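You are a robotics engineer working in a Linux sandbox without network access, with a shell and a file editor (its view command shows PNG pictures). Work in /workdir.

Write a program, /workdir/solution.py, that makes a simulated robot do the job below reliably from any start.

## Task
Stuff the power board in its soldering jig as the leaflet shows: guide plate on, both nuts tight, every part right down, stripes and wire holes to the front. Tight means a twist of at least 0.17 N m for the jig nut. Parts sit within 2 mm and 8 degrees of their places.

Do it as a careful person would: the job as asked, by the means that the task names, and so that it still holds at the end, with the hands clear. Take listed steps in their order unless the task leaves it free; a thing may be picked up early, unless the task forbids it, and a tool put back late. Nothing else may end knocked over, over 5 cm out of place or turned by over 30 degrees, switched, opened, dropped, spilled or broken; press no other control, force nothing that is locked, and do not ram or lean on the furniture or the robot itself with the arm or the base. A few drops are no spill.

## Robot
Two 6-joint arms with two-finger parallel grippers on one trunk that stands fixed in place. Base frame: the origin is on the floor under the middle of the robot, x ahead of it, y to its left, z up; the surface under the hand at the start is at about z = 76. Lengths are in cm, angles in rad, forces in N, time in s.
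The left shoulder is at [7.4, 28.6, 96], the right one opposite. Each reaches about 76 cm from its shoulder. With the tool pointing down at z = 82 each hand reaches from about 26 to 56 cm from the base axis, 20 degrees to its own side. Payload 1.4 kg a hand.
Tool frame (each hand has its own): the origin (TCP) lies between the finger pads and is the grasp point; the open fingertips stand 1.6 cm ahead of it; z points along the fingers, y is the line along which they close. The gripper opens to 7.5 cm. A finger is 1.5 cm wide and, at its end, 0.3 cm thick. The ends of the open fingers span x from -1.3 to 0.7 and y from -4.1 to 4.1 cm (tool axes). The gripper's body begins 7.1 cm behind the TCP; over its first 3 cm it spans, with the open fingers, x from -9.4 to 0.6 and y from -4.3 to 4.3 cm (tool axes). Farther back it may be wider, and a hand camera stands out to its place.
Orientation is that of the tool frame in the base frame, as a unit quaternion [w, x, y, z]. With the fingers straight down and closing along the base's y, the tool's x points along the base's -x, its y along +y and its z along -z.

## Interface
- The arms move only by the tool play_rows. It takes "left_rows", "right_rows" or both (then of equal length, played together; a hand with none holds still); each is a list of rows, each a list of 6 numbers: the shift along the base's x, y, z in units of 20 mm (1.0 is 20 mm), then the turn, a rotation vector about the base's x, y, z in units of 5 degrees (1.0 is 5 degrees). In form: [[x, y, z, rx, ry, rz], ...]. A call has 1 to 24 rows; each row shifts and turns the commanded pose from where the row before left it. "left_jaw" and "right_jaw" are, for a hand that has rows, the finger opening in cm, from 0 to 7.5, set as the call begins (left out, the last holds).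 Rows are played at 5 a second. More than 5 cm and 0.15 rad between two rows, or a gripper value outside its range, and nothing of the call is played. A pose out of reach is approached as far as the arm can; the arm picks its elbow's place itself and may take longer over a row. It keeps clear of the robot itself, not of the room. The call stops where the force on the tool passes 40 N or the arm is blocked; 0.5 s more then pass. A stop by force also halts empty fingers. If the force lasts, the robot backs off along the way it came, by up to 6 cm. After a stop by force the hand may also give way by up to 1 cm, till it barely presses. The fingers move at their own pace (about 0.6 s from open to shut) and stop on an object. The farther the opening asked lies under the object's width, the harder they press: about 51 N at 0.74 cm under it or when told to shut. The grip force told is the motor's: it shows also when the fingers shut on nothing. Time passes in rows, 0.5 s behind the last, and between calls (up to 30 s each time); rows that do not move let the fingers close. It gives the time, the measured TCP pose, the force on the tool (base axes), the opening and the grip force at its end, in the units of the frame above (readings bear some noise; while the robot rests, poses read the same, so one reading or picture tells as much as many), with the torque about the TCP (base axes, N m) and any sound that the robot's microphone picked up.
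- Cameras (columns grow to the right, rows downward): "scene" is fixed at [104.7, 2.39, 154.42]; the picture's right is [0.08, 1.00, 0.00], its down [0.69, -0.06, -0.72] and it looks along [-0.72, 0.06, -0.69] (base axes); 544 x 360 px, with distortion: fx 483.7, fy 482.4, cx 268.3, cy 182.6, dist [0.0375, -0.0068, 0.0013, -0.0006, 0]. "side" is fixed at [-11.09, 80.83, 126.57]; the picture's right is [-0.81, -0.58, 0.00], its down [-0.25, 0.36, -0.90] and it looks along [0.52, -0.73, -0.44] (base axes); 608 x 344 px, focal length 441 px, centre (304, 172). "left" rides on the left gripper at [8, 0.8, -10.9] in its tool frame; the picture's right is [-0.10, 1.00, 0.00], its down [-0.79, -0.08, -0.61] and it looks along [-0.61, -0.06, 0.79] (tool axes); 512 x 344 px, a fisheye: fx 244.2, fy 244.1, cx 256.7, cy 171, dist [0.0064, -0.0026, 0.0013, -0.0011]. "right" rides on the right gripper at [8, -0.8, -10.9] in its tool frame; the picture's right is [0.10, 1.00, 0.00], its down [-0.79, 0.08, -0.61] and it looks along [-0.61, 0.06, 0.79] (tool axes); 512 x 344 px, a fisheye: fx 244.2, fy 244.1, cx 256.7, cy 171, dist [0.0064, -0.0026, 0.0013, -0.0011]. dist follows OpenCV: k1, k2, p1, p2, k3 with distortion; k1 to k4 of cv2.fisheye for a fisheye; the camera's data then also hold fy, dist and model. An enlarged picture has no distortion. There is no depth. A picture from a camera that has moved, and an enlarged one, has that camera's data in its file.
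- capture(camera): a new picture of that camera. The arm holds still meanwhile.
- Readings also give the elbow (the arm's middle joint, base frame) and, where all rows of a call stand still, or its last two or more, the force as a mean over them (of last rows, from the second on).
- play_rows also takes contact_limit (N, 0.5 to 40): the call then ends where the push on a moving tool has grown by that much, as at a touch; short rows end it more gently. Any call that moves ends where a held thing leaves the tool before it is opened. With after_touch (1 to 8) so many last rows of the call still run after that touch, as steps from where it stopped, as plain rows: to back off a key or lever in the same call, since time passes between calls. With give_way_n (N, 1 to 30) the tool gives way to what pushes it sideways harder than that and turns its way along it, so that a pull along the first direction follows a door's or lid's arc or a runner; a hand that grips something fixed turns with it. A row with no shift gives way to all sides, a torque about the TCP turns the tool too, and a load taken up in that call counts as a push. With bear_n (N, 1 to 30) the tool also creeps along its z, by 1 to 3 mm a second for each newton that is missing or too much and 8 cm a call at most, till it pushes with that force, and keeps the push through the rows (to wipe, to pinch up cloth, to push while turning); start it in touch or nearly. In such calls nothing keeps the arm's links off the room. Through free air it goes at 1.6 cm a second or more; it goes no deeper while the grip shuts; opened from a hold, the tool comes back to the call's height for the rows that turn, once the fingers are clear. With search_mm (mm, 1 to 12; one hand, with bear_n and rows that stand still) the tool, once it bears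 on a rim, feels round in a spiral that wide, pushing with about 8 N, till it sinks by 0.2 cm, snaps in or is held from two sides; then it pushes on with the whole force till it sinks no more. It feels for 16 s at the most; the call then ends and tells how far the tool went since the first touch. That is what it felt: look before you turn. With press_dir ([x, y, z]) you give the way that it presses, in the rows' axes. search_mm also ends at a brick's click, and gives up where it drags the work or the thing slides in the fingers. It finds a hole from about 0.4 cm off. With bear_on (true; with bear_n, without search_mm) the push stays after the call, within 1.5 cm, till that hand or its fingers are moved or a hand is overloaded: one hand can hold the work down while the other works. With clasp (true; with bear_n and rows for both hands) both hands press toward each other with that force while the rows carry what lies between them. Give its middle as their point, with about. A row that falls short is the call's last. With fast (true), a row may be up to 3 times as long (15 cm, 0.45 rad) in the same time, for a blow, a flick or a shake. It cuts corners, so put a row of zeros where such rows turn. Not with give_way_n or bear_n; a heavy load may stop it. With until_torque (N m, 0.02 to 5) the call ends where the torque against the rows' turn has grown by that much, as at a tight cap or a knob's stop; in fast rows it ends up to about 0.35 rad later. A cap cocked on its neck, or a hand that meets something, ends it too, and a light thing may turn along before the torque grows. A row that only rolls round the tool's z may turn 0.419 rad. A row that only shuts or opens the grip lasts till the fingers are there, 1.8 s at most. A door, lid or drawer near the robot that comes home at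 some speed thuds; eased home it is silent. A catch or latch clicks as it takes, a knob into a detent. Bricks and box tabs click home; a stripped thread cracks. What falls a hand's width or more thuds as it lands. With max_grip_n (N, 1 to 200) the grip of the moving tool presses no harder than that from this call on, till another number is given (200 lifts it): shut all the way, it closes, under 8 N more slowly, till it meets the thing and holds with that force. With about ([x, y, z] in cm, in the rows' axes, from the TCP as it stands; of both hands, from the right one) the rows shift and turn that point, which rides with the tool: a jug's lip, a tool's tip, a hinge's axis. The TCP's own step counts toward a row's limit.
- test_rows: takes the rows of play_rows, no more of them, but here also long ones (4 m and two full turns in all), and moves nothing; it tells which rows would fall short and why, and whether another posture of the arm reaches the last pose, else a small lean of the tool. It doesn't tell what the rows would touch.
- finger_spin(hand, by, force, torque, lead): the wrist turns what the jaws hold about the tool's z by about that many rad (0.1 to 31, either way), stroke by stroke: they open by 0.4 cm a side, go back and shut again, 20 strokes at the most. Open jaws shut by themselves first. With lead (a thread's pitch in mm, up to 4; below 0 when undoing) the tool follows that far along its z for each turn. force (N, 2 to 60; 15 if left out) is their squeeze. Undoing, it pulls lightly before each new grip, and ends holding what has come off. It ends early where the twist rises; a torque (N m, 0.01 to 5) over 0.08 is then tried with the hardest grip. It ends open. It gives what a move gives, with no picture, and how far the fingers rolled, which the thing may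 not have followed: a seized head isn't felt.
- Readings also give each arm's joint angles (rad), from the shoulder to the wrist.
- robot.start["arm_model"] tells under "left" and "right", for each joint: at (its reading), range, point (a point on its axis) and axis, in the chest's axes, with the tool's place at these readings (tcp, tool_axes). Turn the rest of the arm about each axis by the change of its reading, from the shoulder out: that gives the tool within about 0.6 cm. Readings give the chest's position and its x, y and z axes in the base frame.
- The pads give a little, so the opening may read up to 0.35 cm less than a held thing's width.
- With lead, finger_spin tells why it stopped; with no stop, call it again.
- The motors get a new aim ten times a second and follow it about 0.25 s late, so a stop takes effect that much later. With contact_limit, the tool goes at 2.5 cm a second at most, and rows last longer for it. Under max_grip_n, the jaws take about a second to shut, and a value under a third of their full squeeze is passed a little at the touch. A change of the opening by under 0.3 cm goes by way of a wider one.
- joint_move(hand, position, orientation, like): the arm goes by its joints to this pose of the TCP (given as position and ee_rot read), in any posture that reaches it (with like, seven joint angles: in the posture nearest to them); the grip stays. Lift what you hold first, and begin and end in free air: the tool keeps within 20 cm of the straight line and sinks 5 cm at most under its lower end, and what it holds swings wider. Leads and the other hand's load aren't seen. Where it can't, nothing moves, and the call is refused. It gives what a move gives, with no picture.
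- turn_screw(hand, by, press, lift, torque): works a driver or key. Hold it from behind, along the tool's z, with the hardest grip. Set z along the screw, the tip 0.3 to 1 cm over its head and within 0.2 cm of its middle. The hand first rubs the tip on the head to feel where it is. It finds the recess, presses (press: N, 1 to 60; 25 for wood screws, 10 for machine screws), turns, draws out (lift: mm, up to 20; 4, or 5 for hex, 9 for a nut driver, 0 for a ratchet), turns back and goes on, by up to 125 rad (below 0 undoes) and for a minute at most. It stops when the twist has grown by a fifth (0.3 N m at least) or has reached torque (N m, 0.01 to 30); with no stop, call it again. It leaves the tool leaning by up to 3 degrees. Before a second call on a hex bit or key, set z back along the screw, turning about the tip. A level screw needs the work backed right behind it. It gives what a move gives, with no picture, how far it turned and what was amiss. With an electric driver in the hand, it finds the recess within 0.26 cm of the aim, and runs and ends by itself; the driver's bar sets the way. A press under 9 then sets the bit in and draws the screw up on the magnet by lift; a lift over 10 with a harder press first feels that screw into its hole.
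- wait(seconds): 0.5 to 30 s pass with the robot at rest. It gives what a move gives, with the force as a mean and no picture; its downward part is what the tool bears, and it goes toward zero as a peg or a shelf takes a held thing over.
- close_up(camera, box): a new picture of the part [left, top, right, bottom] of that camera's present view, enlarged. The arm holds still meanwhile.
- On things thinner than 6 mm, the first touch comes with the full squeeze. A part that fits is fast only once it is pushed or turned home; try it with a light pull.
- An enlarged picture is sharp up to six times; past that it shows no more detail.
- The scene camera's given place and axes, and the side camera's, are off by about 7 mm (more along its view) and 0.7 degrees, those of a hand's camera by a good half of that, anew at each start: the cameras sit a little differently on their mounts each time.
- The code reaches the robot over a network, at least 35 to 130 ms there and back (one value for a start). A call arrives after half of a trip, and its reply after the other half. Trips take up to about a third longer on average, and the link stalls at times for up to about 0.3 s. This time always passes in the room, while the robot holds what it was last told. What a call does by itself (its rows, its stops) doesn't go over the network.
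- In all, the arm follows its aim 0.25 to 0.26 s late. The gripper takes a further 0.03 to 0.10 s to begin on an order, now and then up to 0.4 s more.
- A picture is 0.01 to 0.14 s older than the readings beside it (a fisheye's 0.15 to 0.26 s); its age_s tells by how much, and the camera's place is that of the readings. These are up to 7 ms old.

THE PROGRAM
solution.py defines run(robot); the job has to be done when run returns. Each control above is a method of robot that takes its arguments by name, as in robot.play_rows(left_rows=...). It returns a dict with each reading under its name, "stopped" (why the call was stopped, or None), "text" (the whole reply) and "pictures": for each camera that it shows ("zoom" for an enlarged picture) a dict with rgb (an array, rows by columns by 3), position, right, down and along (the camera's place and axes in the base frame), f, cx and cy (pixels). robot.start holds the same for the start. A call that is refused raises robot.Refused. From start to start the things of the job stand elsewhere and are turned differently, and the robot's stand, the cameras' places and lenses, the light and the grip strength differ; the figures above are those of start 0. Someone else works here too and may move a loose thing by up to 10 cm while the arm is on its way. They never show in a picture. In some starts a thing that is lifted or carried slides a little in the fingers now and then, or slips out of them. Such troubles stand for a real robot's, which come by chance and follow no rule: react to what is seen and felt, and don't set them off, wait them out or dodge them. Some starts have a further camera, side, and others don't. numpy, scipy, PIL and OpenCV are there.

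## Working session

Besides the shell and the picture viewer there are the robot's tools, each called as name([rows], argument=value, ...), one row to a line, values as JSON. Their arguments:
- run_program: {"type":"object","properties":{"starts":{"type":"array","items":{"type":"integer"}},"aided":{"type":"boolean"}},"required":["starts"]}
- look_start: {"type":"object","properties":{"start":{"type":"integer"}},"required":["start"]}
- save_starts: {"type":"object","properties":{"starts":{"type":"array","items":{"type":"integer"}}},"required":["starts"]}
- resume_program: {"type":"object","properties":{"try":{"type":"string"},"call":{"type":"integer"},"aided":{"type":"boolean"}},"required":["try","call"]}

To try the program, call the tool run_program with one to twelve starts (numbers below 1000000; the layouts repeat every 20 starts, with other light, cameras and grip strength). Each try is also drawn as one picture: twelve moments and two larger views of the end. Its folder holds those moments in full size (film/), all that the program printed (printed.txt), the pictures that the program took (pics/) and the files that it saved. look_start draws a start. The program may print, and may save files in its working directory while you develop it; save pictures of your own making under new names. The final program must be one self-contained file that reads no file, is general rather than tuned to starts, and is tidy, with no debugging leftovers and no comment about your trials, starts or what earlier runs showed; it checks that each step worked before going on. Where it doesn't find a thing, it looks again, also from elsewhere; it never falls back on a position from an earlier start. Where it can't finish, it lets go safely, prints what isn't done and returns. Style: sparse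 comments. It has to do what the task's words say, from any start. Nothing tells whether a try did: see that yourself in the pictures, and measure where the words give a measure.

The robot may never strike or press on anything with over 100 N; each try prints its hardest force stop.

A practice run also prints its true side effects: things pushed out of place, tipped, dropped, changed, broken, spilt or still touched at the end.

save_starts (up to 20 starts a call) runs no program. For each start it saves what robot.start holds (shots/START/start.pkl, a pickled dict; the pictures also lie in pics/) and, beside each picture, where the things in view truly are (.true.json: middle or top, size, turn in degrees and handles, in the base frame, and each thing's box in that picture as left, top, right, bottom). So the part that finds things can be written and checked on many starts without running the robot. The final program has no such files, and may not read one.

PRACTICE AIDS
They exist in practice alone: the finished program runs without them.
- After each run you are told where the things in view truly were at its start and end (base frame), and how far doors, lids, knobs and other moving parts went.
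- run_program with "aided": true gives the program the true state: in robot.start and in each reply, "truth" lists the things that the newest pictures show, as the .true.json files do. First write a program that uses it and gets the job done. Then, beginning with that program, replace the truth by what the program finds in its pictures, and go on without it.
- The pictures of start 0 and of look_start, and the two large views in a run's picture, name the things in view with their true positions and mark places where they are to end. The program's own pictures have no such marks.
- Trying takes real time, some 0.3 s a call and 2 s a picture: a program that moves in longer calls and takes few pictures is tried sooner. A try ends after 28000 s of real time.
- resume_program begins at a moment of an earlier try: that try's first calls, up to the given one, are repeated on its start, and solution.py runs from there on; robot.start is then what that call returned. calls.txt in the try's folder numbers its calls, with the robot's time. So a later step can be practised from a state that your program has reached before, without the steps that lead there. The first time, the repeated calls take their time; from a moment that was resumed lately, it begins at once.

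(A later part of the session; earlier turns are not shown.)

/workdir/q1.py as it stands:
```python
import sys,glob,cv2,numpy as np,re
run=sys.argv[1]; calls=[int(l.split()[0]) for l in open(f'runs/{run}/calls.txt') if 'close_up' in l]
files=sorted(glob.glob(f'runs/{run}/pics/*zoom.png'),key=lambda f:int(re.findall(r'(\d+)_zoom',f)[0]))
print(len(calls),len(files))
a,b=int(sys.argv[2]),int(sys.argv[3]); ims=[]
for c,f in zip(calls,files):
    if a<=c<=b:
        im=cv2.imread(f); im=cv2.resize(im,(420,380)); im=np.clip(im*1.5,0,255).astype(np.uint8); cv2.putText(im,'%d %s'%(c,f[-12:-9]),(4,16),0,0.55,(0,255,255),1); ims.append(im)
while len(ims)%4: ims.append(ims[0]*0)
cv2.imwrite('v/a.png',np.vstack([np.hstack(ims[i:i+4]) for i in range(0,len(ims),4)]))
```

View /workdir/v/a.png

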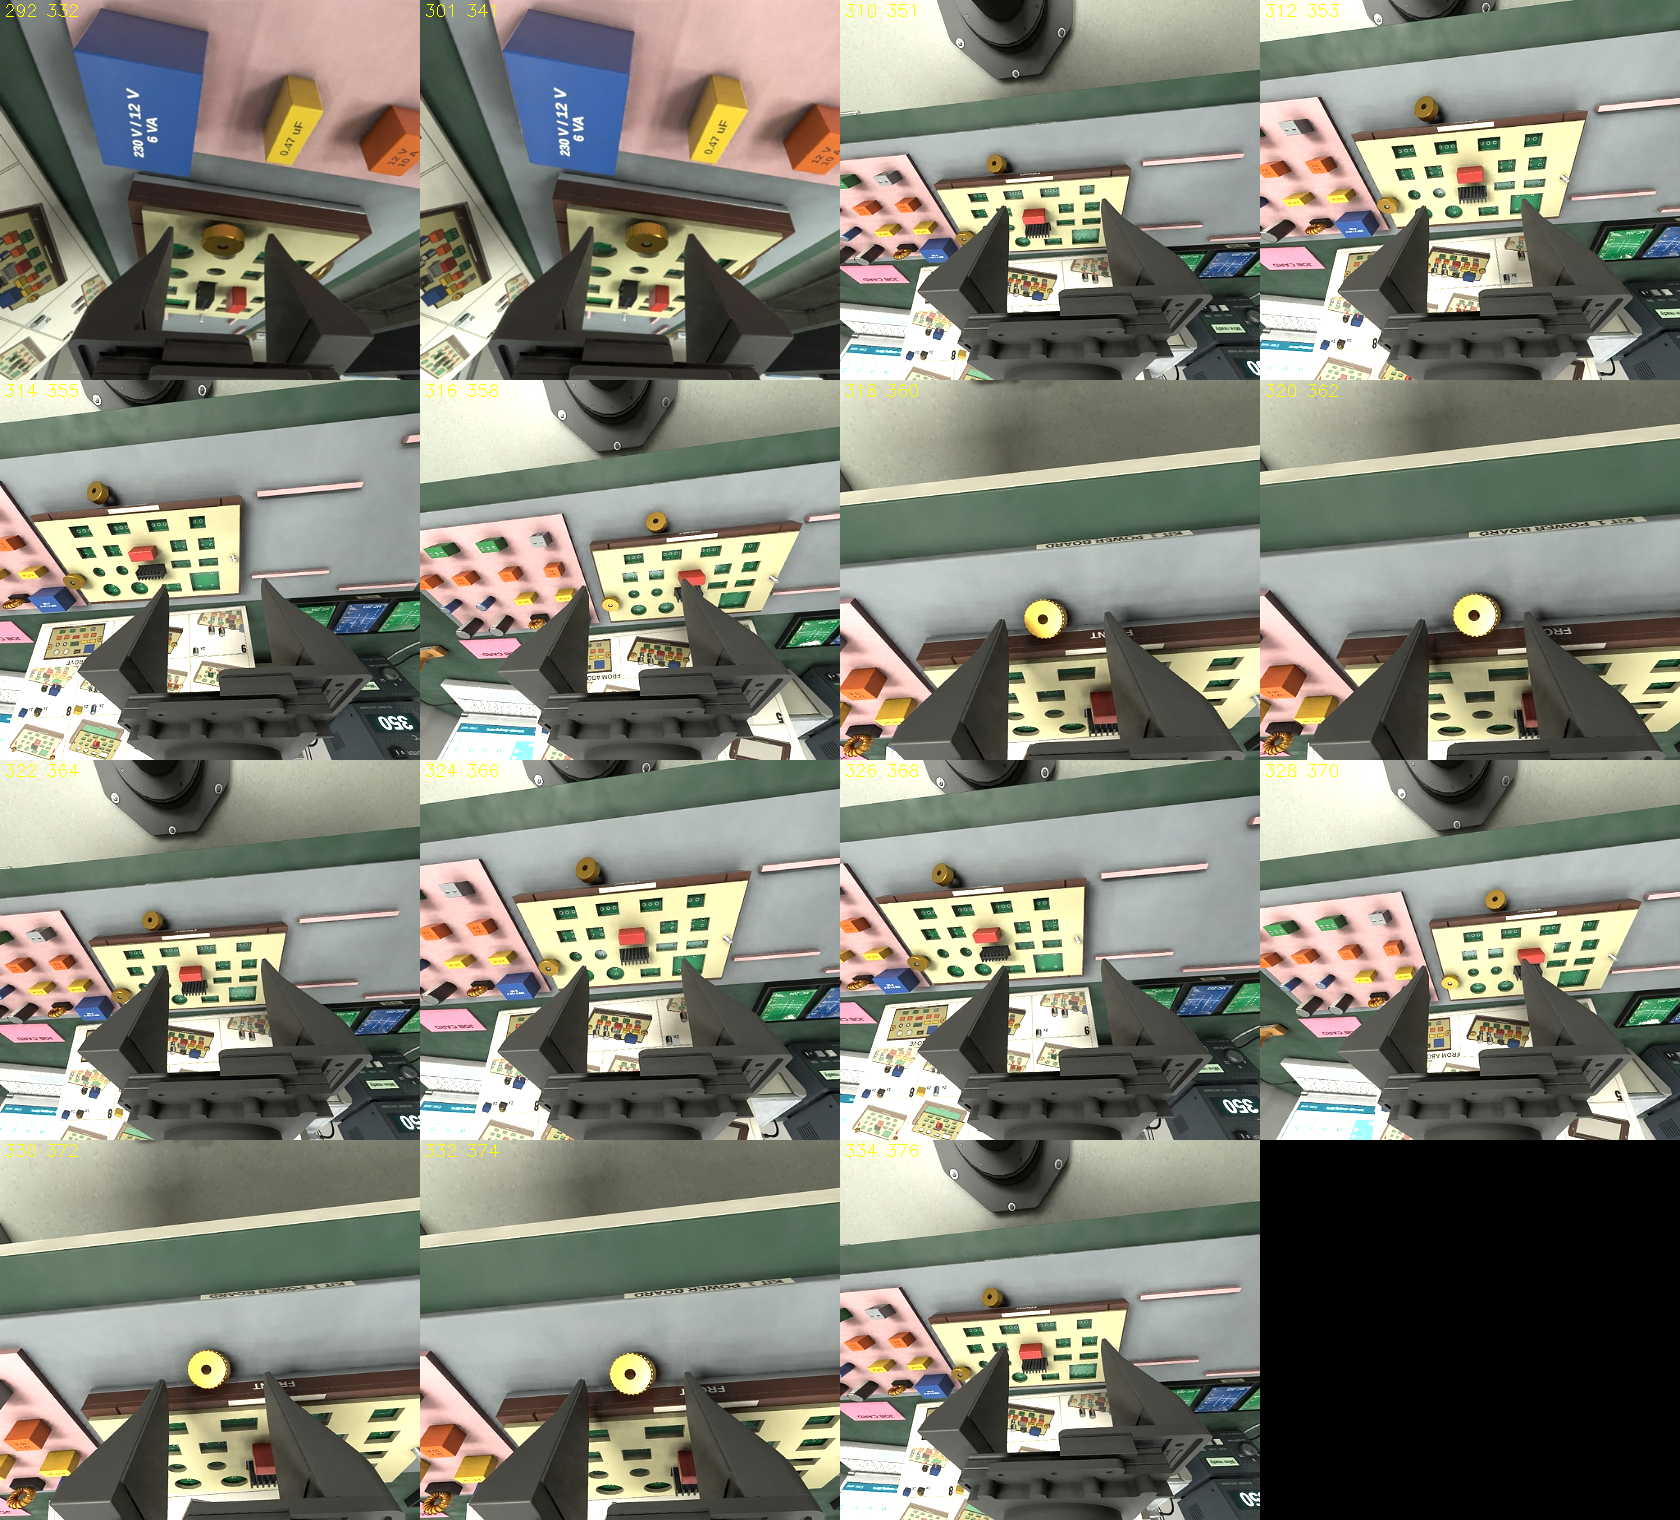

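```bash
cd /workdir && sed -n 70,135p runs/032_start69/calls.txt | tr '\n' ';'; python q1.py 032_start69 76 122
```

```text
70 101.8 s play_rows;71 101.8 s close_up;72 102.8 s play_rows;73 104.0 s play_rows;74 106.2 s play_rows;75 106.3 s close_up;76 109.6 s play_rows;77 114.2 s play_rows;78 114.3 s close_up;79 116.8 s play_rows;80 116.8 s close_up;81 119.4 s play_rows;82 119.4 s close_up;83 122.4 s play_rows;84 122.5 s close_up;85 127.0 s play_rows;86 130.6 s play_rows;87 130.6 s close_up;88 134.2 s play_rows;89 139.4 s play_rows;90 139.5 s close_up;91 140.6 s play_rows;92 140.7 s close_up;93 142.2 s play_rows;94 143.2 s play_rows;95 144.4 s play_rows;96 145.6 s play_rows;97 150.2 s play_rows;98 153.8 s play_rows;99 153.9 s close_up;100 156.5 s play_rows;101 156.6 s close_up;102 159.0 s play_rows;103 159.0 s close_up;104 162.1 s play_rows;105 162.2 s close_up;106 166.5 s play_rows;107 171.9 s play_rows;108 172.0 s close_up;109 173.1 s play_rows;110 173.2 s close_up;111 174.6 s play_rows;112 175.6 s play_rows;113 176.7 s play_rows;114 178.5 s play_rows;115 178.6 s close_up;116 182.4 s play_rows;117 182.5 s close_up;118 184.0 s play_rows;119 185.0 s play_rows;120 186.0 s play_rows;121 187.0 s play_rows;122 187.0 s close_up;123 188.1 s play_rows;124 189.1 s play_rows;125 190.1 s play_rows;126 191.1 s play_rows;127 191.2 s close_up;128 192.2 s play_rows;129 193.2 s play_rows;130 193.3 s close_up;131 194.4 s play_rows;132 195.3 s play_rows;133 196.3 s play_rows;134 197.3 s play_rows;135 197.4 s close_up;122 122
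```

View /workdir/v/a.png

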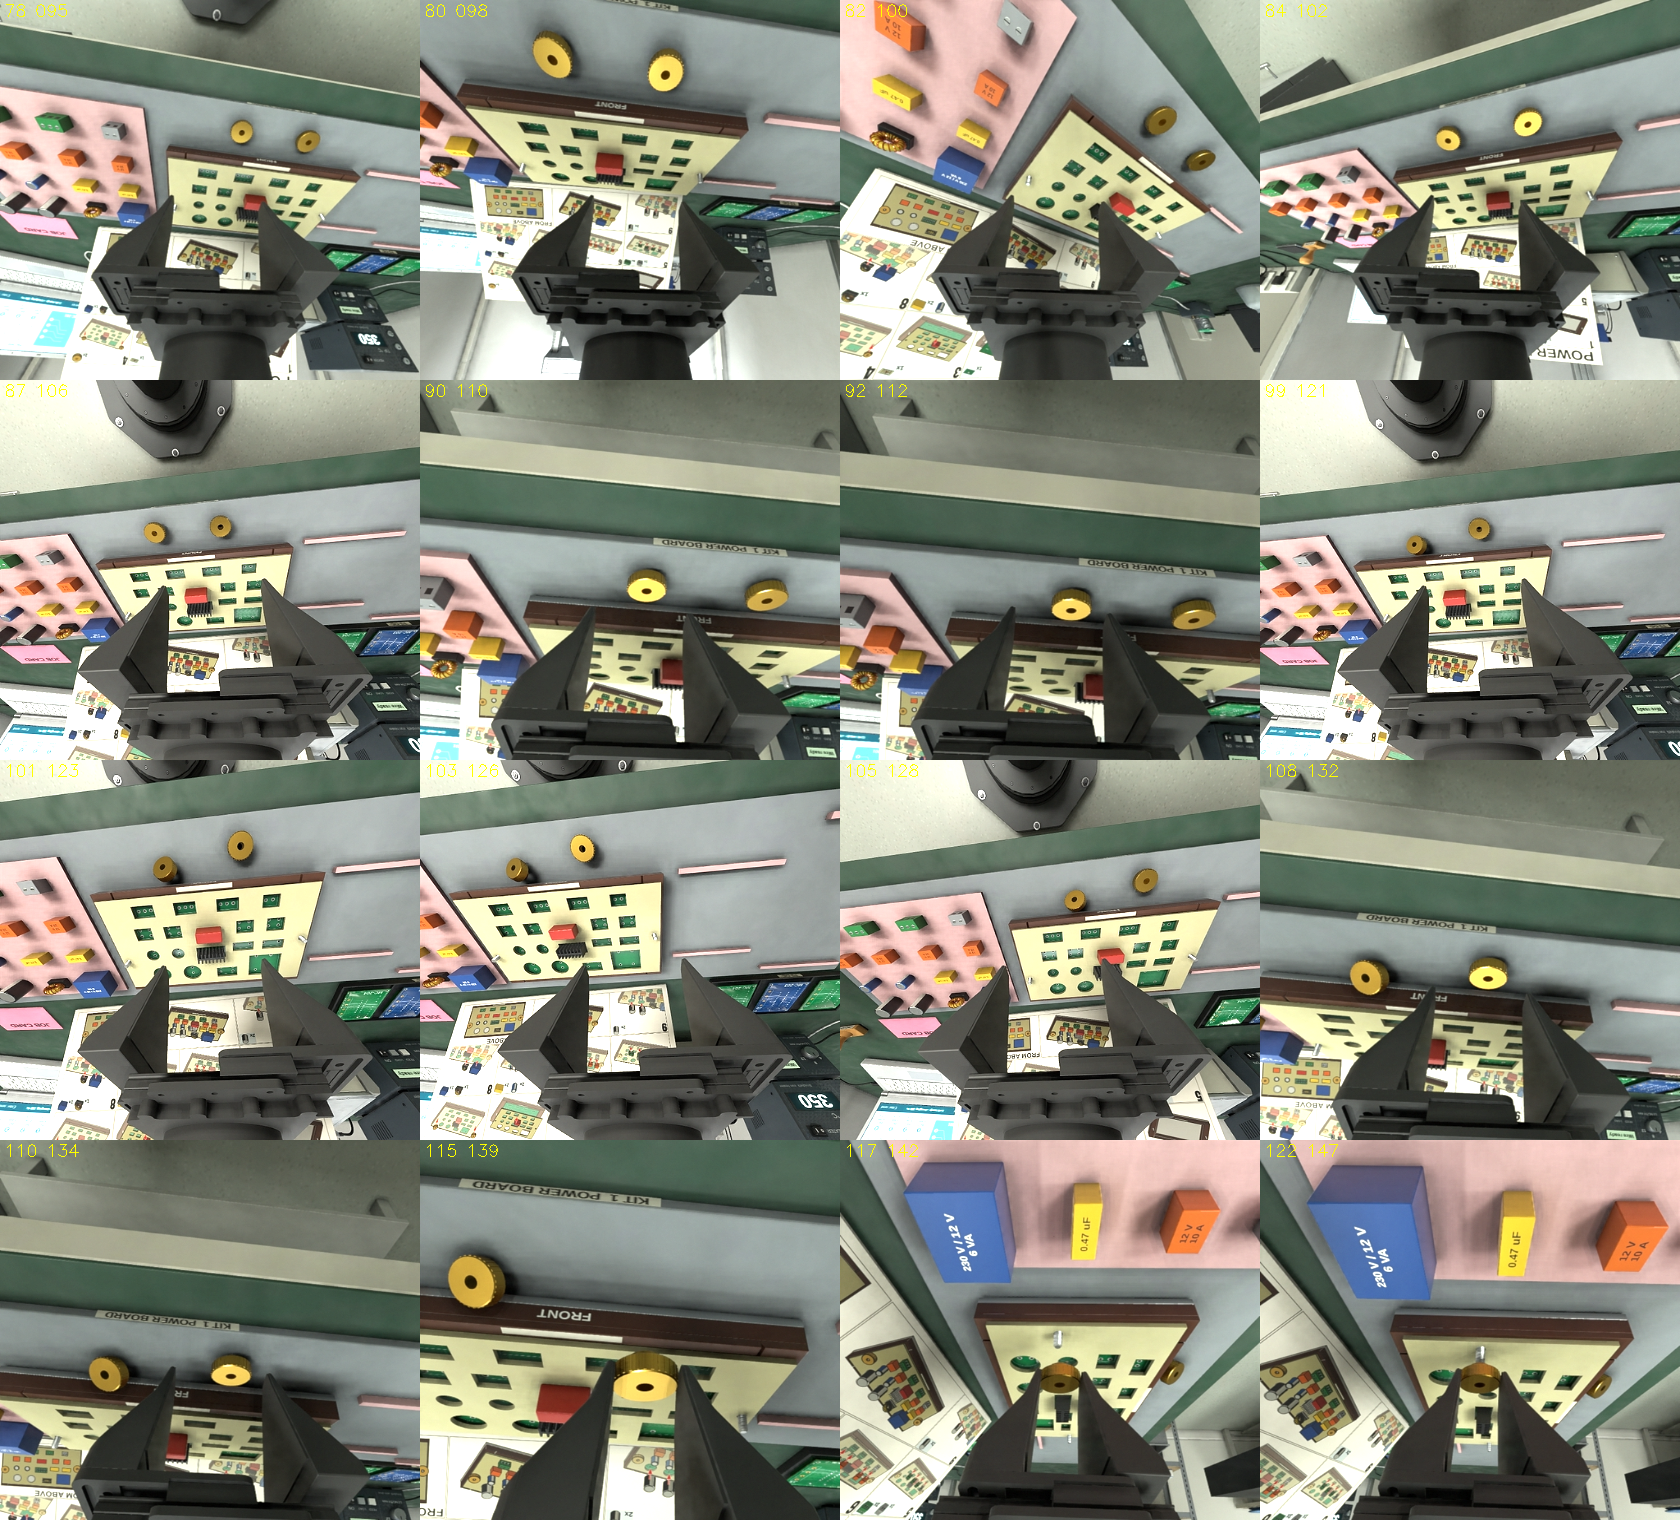

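```bash
cd /workdir && for s in $(seq 46 57); do echo "== $s"; grep -h -E "sight_small \('nut|load nut|STEP nut|grip \(\(0,\)" runs/031_start$s/log.txt | awk '/STEP nut/{n=0;on=1} on&&n<6{print; n++}' | cut -c1-170; done; ls -l --time-style=full-iso runs/032_start*/printed.txt | cut -c30-
```

```text
== 46
[74 102s] STEP nut ((11.4, 1.8),)
[89 136s] sight_small ('nut', [array([  4.03, -10.76,  -1.34,   0.  ,   0.  ,  -0.  ])])
[91 137s] sight_small ('nut', [array([  4.04, -10.83,  -1.31,   0.  ,   0.  ,  -0.  ])])
[94 141s] grip ((0,), 2.37, 56.9)
[96 142s] load nut True [ 0.01  0.17 -0.33  0.1  -0.17 -0.  ] 1.00 47
[98 146s] load nut True [ 0.03  0.06 -0.29  0.04 -0.06 -0.  ] 0.91 41
[303 442s] STEP nut ((-11.4, 0.0),)
[306 450s] sight_small ('nut', [array([ -4.  , -10.61,  -1.42,   0.  ,   0.  ,   0.  ])])
[308 451s] sight_small ('nut', [array([ -4.  , -10.66,  -1.38,   0.  ,   0.  ,  -0.  ])])
[310 454s] grip ((0,), 2.39, 57.0)
[312 456s] load nut True [-0.01  0.16  0.04  0.2   0.    0.  ] 0.96 44
[314 458s] load nut True [-0.    0.18  0.    0.13 -0.03 -0.  ] 0.95 41
== 47
[75 104s] STEP nut ((11.4, 1.8),)
[90 136s] sight_small ('nut', [array([  4.08, -10.76,  -1.34,   0.  ,   0.  ,  -0.  ])])
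[92 138s] sight_small ('nut', [array([  4.07, -10.84,  -1.28,   0.  ,   0.  ,  -0.  ])])
[95 141s] grip ((0,), 2.37, 55.9)
[97 143s] load nut True [ 0.    0.09 -0.09  0.23 -0.01 -0.  ] 0.96 43
[99 147s] load nut True [-0.01  0.21 -0.2  -0.1  -0.08 -0.  ] 0.86 38
[236 353s] STEP nut ((-11.4, 0.0),)
[239 361s] sight_small ('nut', [array([ -3.93, -10.63,  -1.47,   0.  ,   0.  ,  -0.  ])])
[241 363s] sight_small ('nut', [array([ -3.93, -10.73,  -1.38,   0.  ,   0.  ,  -0.  ])])
[243 365s] grip ((0,), 2.34, 55.3)
[245 367s] load nut True [-0.    0.05 -0.05  0.16  0.06 -0.  ] 0.93 41
[247 370s] load nut True [ 0.01  0.09 -0.09  0.02  0.01  0.  ] 0.81 35
== 48
[76 110s] STEP nut ((11.4, 1.8),)
[91 142s] sight_small ('nut', [array([  4.08, -10.79,  -1.34,   0.  ,   0.  ,  -0.  ])])
[93 143s] sight_small ('nut', [array([  4.07, -10.8 ,  -1.33,   0.  ,   0.  ,  -0.  ])])
[97 147s] grip ((0,), 2.37, 51.6)
[99 149s] load nut True [ 0.    0.23 -0.06  0.37  0.08  0.  ] 0.91 42
[101 153s] load nut True [ 0.01  0.16 -0.02  0.16  0.04  0.  ] 0.95 41
[244 352s] STEP nut ((-11.4, 0.0),)
[247 360s] sight_small ('nut', [array([ -3.72, -10.35,  -1.25,   0.  ,   0.  ,  -0.  ])])
[249 361s] sight_small ('nut', [array([ -3.93, -10.71,  -1.36,   0.  ,   0.  ,  -0.  ])])
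[251 362s] sight_small ('nut', [array([ -3.91, -10.69,  -1.38,   0.  ,   0.  ,  -0.  ])])
[253 366s] grip ((0,), 2.39, 52.6)
[255 367s] load nut True [ 0.    0.12  0.    0.15 -0.07 -0.  ] 0.87 39
== 49
[66 99s] STEP nut ((11.4, 1.8),)
[81 132s] sight_small ('nut', [array([  4.07, -10.76,  -1.36,   0.  ,   0.  ,   0.  ])])
[83 133s] sight_small ('nut', [array([  4.07, -10.73,  -1.36,   0.  ,   0.  ,   0.  ])])
[86 136s] grip ((0,), 2.39, 50.9)
[88 138s] load nut True [ 0.01  0.18 -0.02  0.29  0.06  0.  ] 0.96 44
[90 142s] load nut True [ 0.02  0.16 -0.02  0.16  0.05  0.  ] 0.93 41
[265 403s] STEP nut ((-11.4, 0.0),)
[268 411s] sight_small ('nut', [array([ -3.97, -10.64,  -1.42,   0.  ,   0.  ,  -0.  ])])
[270 412s] sight_small ('nut', [array([ -3.97, -10.68,  -1.38,   0.  ,   0.  ,  -0.  ])])
[272 415s] grip ((0,), 2.38, 51.2)
[274 417s] load nut True [-0.    0.1  -0.01  0.19  0.01  0.  ] 0.91 42
[276 419s] load nut True [-0.    0.1  -0.01  0.1   0.02 -0.  ] 0.93 39
== 50
[69 100s] STEP nut ((11.4, 1.8),)
[84 134s] sight_small ('nut', [array([  4.02, -10.81,  -1.31,   0.  ,   0.  ,  -0.  ])])
[86 135s] sight_small ('nut', [array([  4.02, -10.89,  -1.27,   0.  ,   0.  ,  -0.  ])])
[89 139s] grip ((0,), 2.4, 55.0)
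[91 141s] load nut True [ 0.    0.24 -0.17  0.1  -0.33 -0.  ] 0.92 44
[93 145s] load nut True [ 0.03  0.1  -0.11  0.17 -0.03  0.  ] 0.78 36
[225 347s] STEP nut ((-11.4, 0.0),)
[228 355s] sight_small ('nut', [array([ -4.02, -10.63,  -1.42,   0.  ,   0.  ,   0.  ])])
[230 356s] sight_small ('nut', [array([ -4.02, -10.67,  -1.37,   0.  ,   0.  ,  -0.  ])])
[233 360s] grip ((0,), 2.38, 54.8)
[235 362s] load nut True [-0.    0.11 -0.02  0.24 -0.04 -0.  ] 0.93 42
[237 364s] load nut True [ 0.    0.14 -0.05  0.12 -0.01 -0.  ] 0.95 41
== 51
[74 103s] STEP nut ((11.4, 1.8),)
[89 137s] sight_small ('nut', [array([  4.05, -10.82,  -1.31,   0.  ,   0.  ,   0.  ])])
[91 139s] sight_small ('nut', [array([  4.04, -10.87,  -1.27,   0.  ,   0.  ,  -0.  ])])
[96 145s] grip ((0,), 2.34, 57.5)
[98 147s] load nut True [-0.01  0.26 -0.13  0.42  0.45  0.  ] 0.17 7
[100 150s] load nut True [ 0.    0.11 -0.08 -0.05 -0.03 -0.  ] 0.80 35
[252 389s] STEP nut ((-11.4, 0.0),)
[255 397s] sight_small ('nut', [array([ -3.96, -10.61,  -1.44,   0.  ,   0.  ,  -0.  ])])
[257 399s] sight_small ('nut', [array([ -3.95, -10.66,  -1.4 ,   0.  ,   0.  ,  -0.  ])])
[260 403s] grip ((0,), 2.36, 56.9)
[262 405s] load nut True [-0.    0.11 -0.04  0.22 -0.08 -0.  ] 0.86 38
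[264 407s] load nut True [ 0.    0.14 -0.08  0.03 -0.02 -0.  ] 0.83 34
== 52
[69 104s] STEP nut ((11.4, 1.8),)
[84 136s] sight_small ('nut', [array([  4.04, -10.69,  -1.36,   0.  ,   0.  ,   0.  ])])
[86 138s] sight_small ('nut', [array([  4.03, -10.74,  -1.33,   0.  ,   0.  ,   0.  ])])
[89 142s] grip ((0,), 2.38, 52.1)
[91 143s] load nut True [0.   0.18 0.01 0.31 0.2  0.  ] 0.98 45
[93 147s] load nut True [ 0.    0.23 -0.05  0.02  0.08  0.  ] 0.98 42
[232 362s] STEP nut ((-11.4, 0.0),)
[235 370s] sight_small ('nut', [array([ -3.96, -10.61,  -1.45,   0.  ,   0.  ,   0.  ])])
[237 372s] sight_small ('nut', [array([ -3.95, -10.65,  -1.41,   0.  ,   0.  ,   0.  ])])
[241 376s] grip ((0,), 2.39, 51.9)
[243 378s] load nut True [-0.01  0.13  0.01  0.14 -0.02 -0.  ] 0.93 42
[245 381s] load nut True [-0.01  0.15 -0.01  0.16 -0.01 -0.  ] 0.91 39
== 53
[86 112s] STEP nut ((11.4, 1.8),)
[101 145s] sight_small ('nut', [array([  4.04, -10.67,  -1.39,   0.  ,   0.  ,  -0.  ])])
[103 146s] sight_small ('nut', [array([  4.04, -10.71,  -1.35,   0.  ,   0.  ,  -0.  ])])
[106 150s] grip ((0,), 2.41, 52.0)
[108 152s] load nut True [ 0.    0.05 -0.05  0.14 -0.22 -0.  ] 0.98 45
[110 155s] load nut True [-0.    0.07 -0.08  0.03 -0.11 -0.  ] 1.00 44
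[288 424s] STEP nut ((-11.4, 0.0),)
[291 432s] sight_small ('nut', [array([ -3.97, -10.59,  -1.45,   0.  ,   0.  ,  -0.  ])])
[293 433s] sight_small ('nut', [array([ -3.98, -10.67,  -1.37,   0.  ,   0.  ,  -0.  ])])
[295 436s] grip ((0,), 2.42, 52.1)
[297 438s] load nut True [ 0.01 -0.01 -0.07  0.01  0.03  0.  ] 0.96 45
[299 440s] load nut True [ 0.01 -0.02 -0.07  0.06  0.02  0.  ] 0.91 40
== 54
[76 102s] STEP nut ((11.4, 1.8),)
[91 135s] sight_small ('nut', [array([  3.95, -10.83,  -1.32,   0.  ,   0.  ,  -0.  ])])
[93 136s] sight_small ('nut', [array([  3.95, -10.86,  -1.31,   0.  ,   0.  ,  -0.  ])])
[98 142s] grip ((0,), 2.37, 49.4)
[100 144s] load nut True NOT SEEN 0.36 15
[102 148s] load nut True [-0.02  0.16 -0.1  -0.05 -0.15 -0.  ] 0.82 37
[245 360s] STEP nut ((-11.4, 0.0),)
[248 369s] sight_small ('nut', [array([ -3.98, -10.71,  -1.42,   0.  ,   0.  ,  -0.  ])])
[250 370s] sight_small ('nut', [array([ -3.98, -10.73,  -1.39,   0.  ,   0.  ,  -0.  ])])
[254 375s] grip ((0,), 2.37, 49.9)
[256 377s] load nut True [-0.    0.04 -0.03  0.13 -0.    0.  ] 0.98 45
[258 379s] load nut True [-0.    0.04 -0.03  0.08  0.04  0.  ] 0.93 40
== 55
[74 105s] STEP nut ((11.4, 1.8),)
[89 139s] sight_small ('nut', [array([  4.  , -10.89,  -1.31,   0.  ,   0.  ,  -0.  ])])
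[91 140s] sight_small ('nut', [array([  4.  , -10.97,  -1.27,   0.  ,   0.  ,  -0.  ])])
[95 145s] grip ((0,), 2.37, 57.9)
[97 147s] load nut True [ 0.01  0.26 -0.12  0.29  0.01  0.  ] 0.98 45
[99 151s] load nut True [ 0.02  0.2  -0.12 -0.12 -0.06 -0.  ] 0.93 41
[253 382s] STEP nut ((-11.4, 0.0),)
[256 390s] sight_small ('nut', [array([ -4.02, -10.68,  -1.42,   0.  ,   0.  ,  -0.  ])])
[258 391s] sight_small ('nut', [array([ -4.02, -10.68,  -1.42,   0.  ,   0.  ,   0.  ])])
[260 394s] grip ((0,), 2.38, 58.3)
[262 396s] load nut True [ 0.    0.02  0.    0.18  0.   -0.  ] 0.96 44
[264 399s] load nut True [ 0.01  0.06 -0.05  0.08 -0.01 -0.  ] 0.91 40
== 56
[93 130s] STEP nut ((11.4, 1.8),)
[108 164s] sight_small ('nut', [array([  4.01, -10.73,  -1.33,   0.  ,   0.  ,  -0.  ])])
[110 165s] sight_small ('nut', [array([  4.01, -10.72,  -1.33,   0.  ,   0.  ,  -0.  ])])
[112 168s] grip ((0,), 2.38, 51.9)
[114 170s] load nut True [-0.    0.17 -0.44  0.05  0.06  0.  ] 0.98 47
[116 174s] load nut True [-0.01  0.22 -0.5  -0.26  0.03 -0.  ] 0.93 43
[245 385s] STEP nut ((-11.4, 0.0),)
[248 393s] sight_small ('nut', [array([ -3.96, -10.65,  -1.4 ,   0.  ,   0.  ,   0.  ])])
[250 395s] sight_small ('nut', [array([ -3.97, -10.69,  -1.36,   0.  ,   0.  ,  -0.  ])])
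[253 399s] grip ((0,), 2.4, 52.2)
[255 401s] load nut True [-0.01  0.15  0.02  0.23 -0.19 -0.  ] 0.85 39
[257 403s] load nut True [-0.02  0.14  0.04  0.17 -0.06 -0.  ] 0.86 36
== 57
[74 102s] STEP nut ((11.4, 1.8),)
[88 130s] sight_small ('nut', [array([  4.03, -10.79,  -1.33,   0.  ,   0.  ,  -0.  ])])
[90 131s] sight_small ('nut', [array([  4.04, -10.88,  -1.29,   0.  ,   0.  ,  -0.  ])])
[94 136s] grip ((0,), 2.38, 56.0)
[96 138s] load nut True [-0.    0.25 -0.04  0.47  0.03  0.  ] 0.90 43
[98 140s] load nut True [-0.01  0.16  0.01  0.16  0.06  0.  ] 0.91 40
[271 396s] STEP nut ((-11.4, 0.0),)
[273 400s] sight_small ('nut', [array([ -3.94, -10.63,  -1.44,   0.  ,   0.  ,  -0.  ])])
[275 401s] sight_small ('nut', [array([ -3.95, -10.71,  -1.37,   0.  ,   0.  ,  -0.  ])])
[279 406s] grip ((0,), 2.37, 56.0)
[281 408s] load nut True [ 0.01 -0.03 -0.09  0.16  0.    0.  ] 0.98 44
[283 410s] load nut True [ 0.01 -0.03 -0.1   0.11  0.03  0.  ] 0.95 40
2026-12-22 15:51:33.880082608 +0000 runs/032_start58/printed.txt
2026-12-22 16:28:27.441248699 +0000 runs/032_start59/printed.txt
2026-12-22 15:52:21.397683986 +0000 runs/032_start60/printed.txt
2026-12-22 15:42:52.409952460 +0000 runs/032_start61/printed.txt
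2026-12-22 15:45:11.639675022 +0000 runs/032_start62/printed.txt
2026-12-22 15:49:41.863159325 +0000 runs/032_start63/printed.txt
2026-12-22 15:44:46.469152904 +0000 runs/032_start64/printed.txt
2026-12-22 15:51:12.413167010 +0000 runs/032_start65/printed.txt
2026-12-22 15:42:39.137151781 +0000 runs/032_start66/printed.txt
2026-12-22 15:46:40.912610170 +0000 runs/032_start67/printed.txt
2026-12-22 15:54:37.625174510 +0000 runs/032_start68/printed.txt
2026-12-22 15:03:46.637062999 +0000 runs/032_start69/printed.txt
```

```bash
cd /workdir && for d in runs/02[0-9]_*; do echo -n "$d: "; grep -h "END wall" $d/printed.txt; done | awk -F_ '{if($1!=p)print; p=$1}'; ls runs | cut -c1-3 | uniq -c | tr '\n' ' '; echo; cat x5.py; echo ----; cat x4.py; nproc; grep -l -i "slipped" runs/*/printed.txt | xargs grep -c slipped; grep -h slipped runs/0{28,29,30,31,32}*/printed.txt
```

```text
runs/020_start0: [724 1102s] END wall 2875
runs/021_start0: [8 22s] END wall 21
runs/022_start0: [4 7s] END wall 8
runs/023_start0: [22 35s] END wall 33
runs/024_start1: [899 1460s] END wall 4611
runs/025_start0: [623 970s] END wall 4452
runs/026_start20: [823 1299s] END wall 4385
runs/027_start20: [44 64s] END wall 71
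runs/028_start22: [822 1246s] END wall 3899
runs/029_start5: 
      1 002       1 003       1 004       1 005       1 006       1 007       1 008       8 009       1 010       4 011       1 012       1 013       1 014       1 015       8 016       5 017       1 018       1 019       6 020       1 021       1 022       1 023       8 024      12 025       2 026       2 027      12 028       1 029      12 030      12 031      12 032 
def script(job):
    arm = job.right
    i = lambda v: ' '.join('%5d' % x for x in np.round(v * 1000))
    job.park(job.left)
    def text(): return [l for l in arm.reply['text'].split('\n') if not l.startswith(('left_', 'right_', 'chest', 'clock', 'left j', 'right j'))]
    for q0, sl in (([879, 1097, 883, 556, 2128, 727], [0, 39, 20, 19, -16, 2]), ([669, 1038, 876, 862, 1793, 615], [0, 37, 20, 6, -13, 3])):
        q0, sl = np.array(q0) / 1000, np.array(sl) / 1000
        T = arm.chain.forward(q0)[0]
        for variant in range(4):
            job.move(arm, raised(T, 1.5), 3.0)
            job.move(arm, raised(T, 0.7), 3.0)
            arm.play([q0 + sl] * 3, free=False, jaw=2.8)
            if variant != 1: arm.grip(3.4)
            q = arm.q
            if variant == 2:
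                arm.play(list(np.linspace(arm.command, arm.q - sl * [0, 1, 1, -1, 0, 0], 6)[1:]), free=False)
            if variant == 3:
                arm.dip(-0.1 + 0.2); arm.play(list(arm.q + np.outer(np.linspace(0.03, 0.075, 4), [0, -1, 0, 0, 0, 0])))
            else:
                arm.go(raised(arm.tool, 2.5), step=0.8)
            print(variant, 'q', i(q), 'want', i(Dev.moves[-1][4][-1] - q), 'got', i(arm.q - q), text())
----
def script(job):
    out = []
    for i, step in enumerate(job.steps()):
        t, n = Dev.clock, Dev.calls
        say('STEP', step[0], step[2:][-1:])
        try:
            job.persist(*step[1:])
        except (Trouble, Defeat, Dev.robot.Refused, np.linalg.LinAlgError) as e:
            tell('FAILED', step[0], e)
            if i < 3: break
        out.append('%s %d' % (step[0][:5], Dev.calls - n))
    print(', '.join(out))
    job.withdraw()
2
runs/020_start1/printed.txt:1
runs/020_start7/printed.txt:1
runs/024_start15/printed.txt:1
runs/025_start5/printed.txt:1
runs/028_start33/printed.txt:2
runs/032_start59/printed.txt:1
runs/032_start65/printed.txt:2
Trying again: the nut slipped in the fingers
Trying again: the nut slipped in the fingers
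Trying again: the nut slipped in the fingers
Trying again: the guide plate slipped in the fingers
Trying again: the guide plate slipped in the fingers
```

```bash
cd /workdir && python - <<'E'
import cv2,numpy as np
ims=[]
for n,(x,y) in (('139',(57,140)),('132',(108,217)),('126',(97,110)),('123',(164,108)),('362',(217,235)),('355',(98,112))):
    im=cv2.imread(f'runs/032_start69/pics/{n}_zoom.png'); h,w=im.shape[:2]; X,Y=int(x*w/420),int(y*h/380)
    c=im[max(Y-50,0):Y+50,max(X-50,0):X+50]; ims.append(np.clip(cv2.resize(c,(400,400),interpolation=cv2.INTER_CUBIC)*1.4,0,255).astype(np.uint8))
cv2.imwrite('v/a.png',np.vstack([np.hstack(ims[:3]),np.hstack(ims[3:])]))
E
```

```text
(no output)
```

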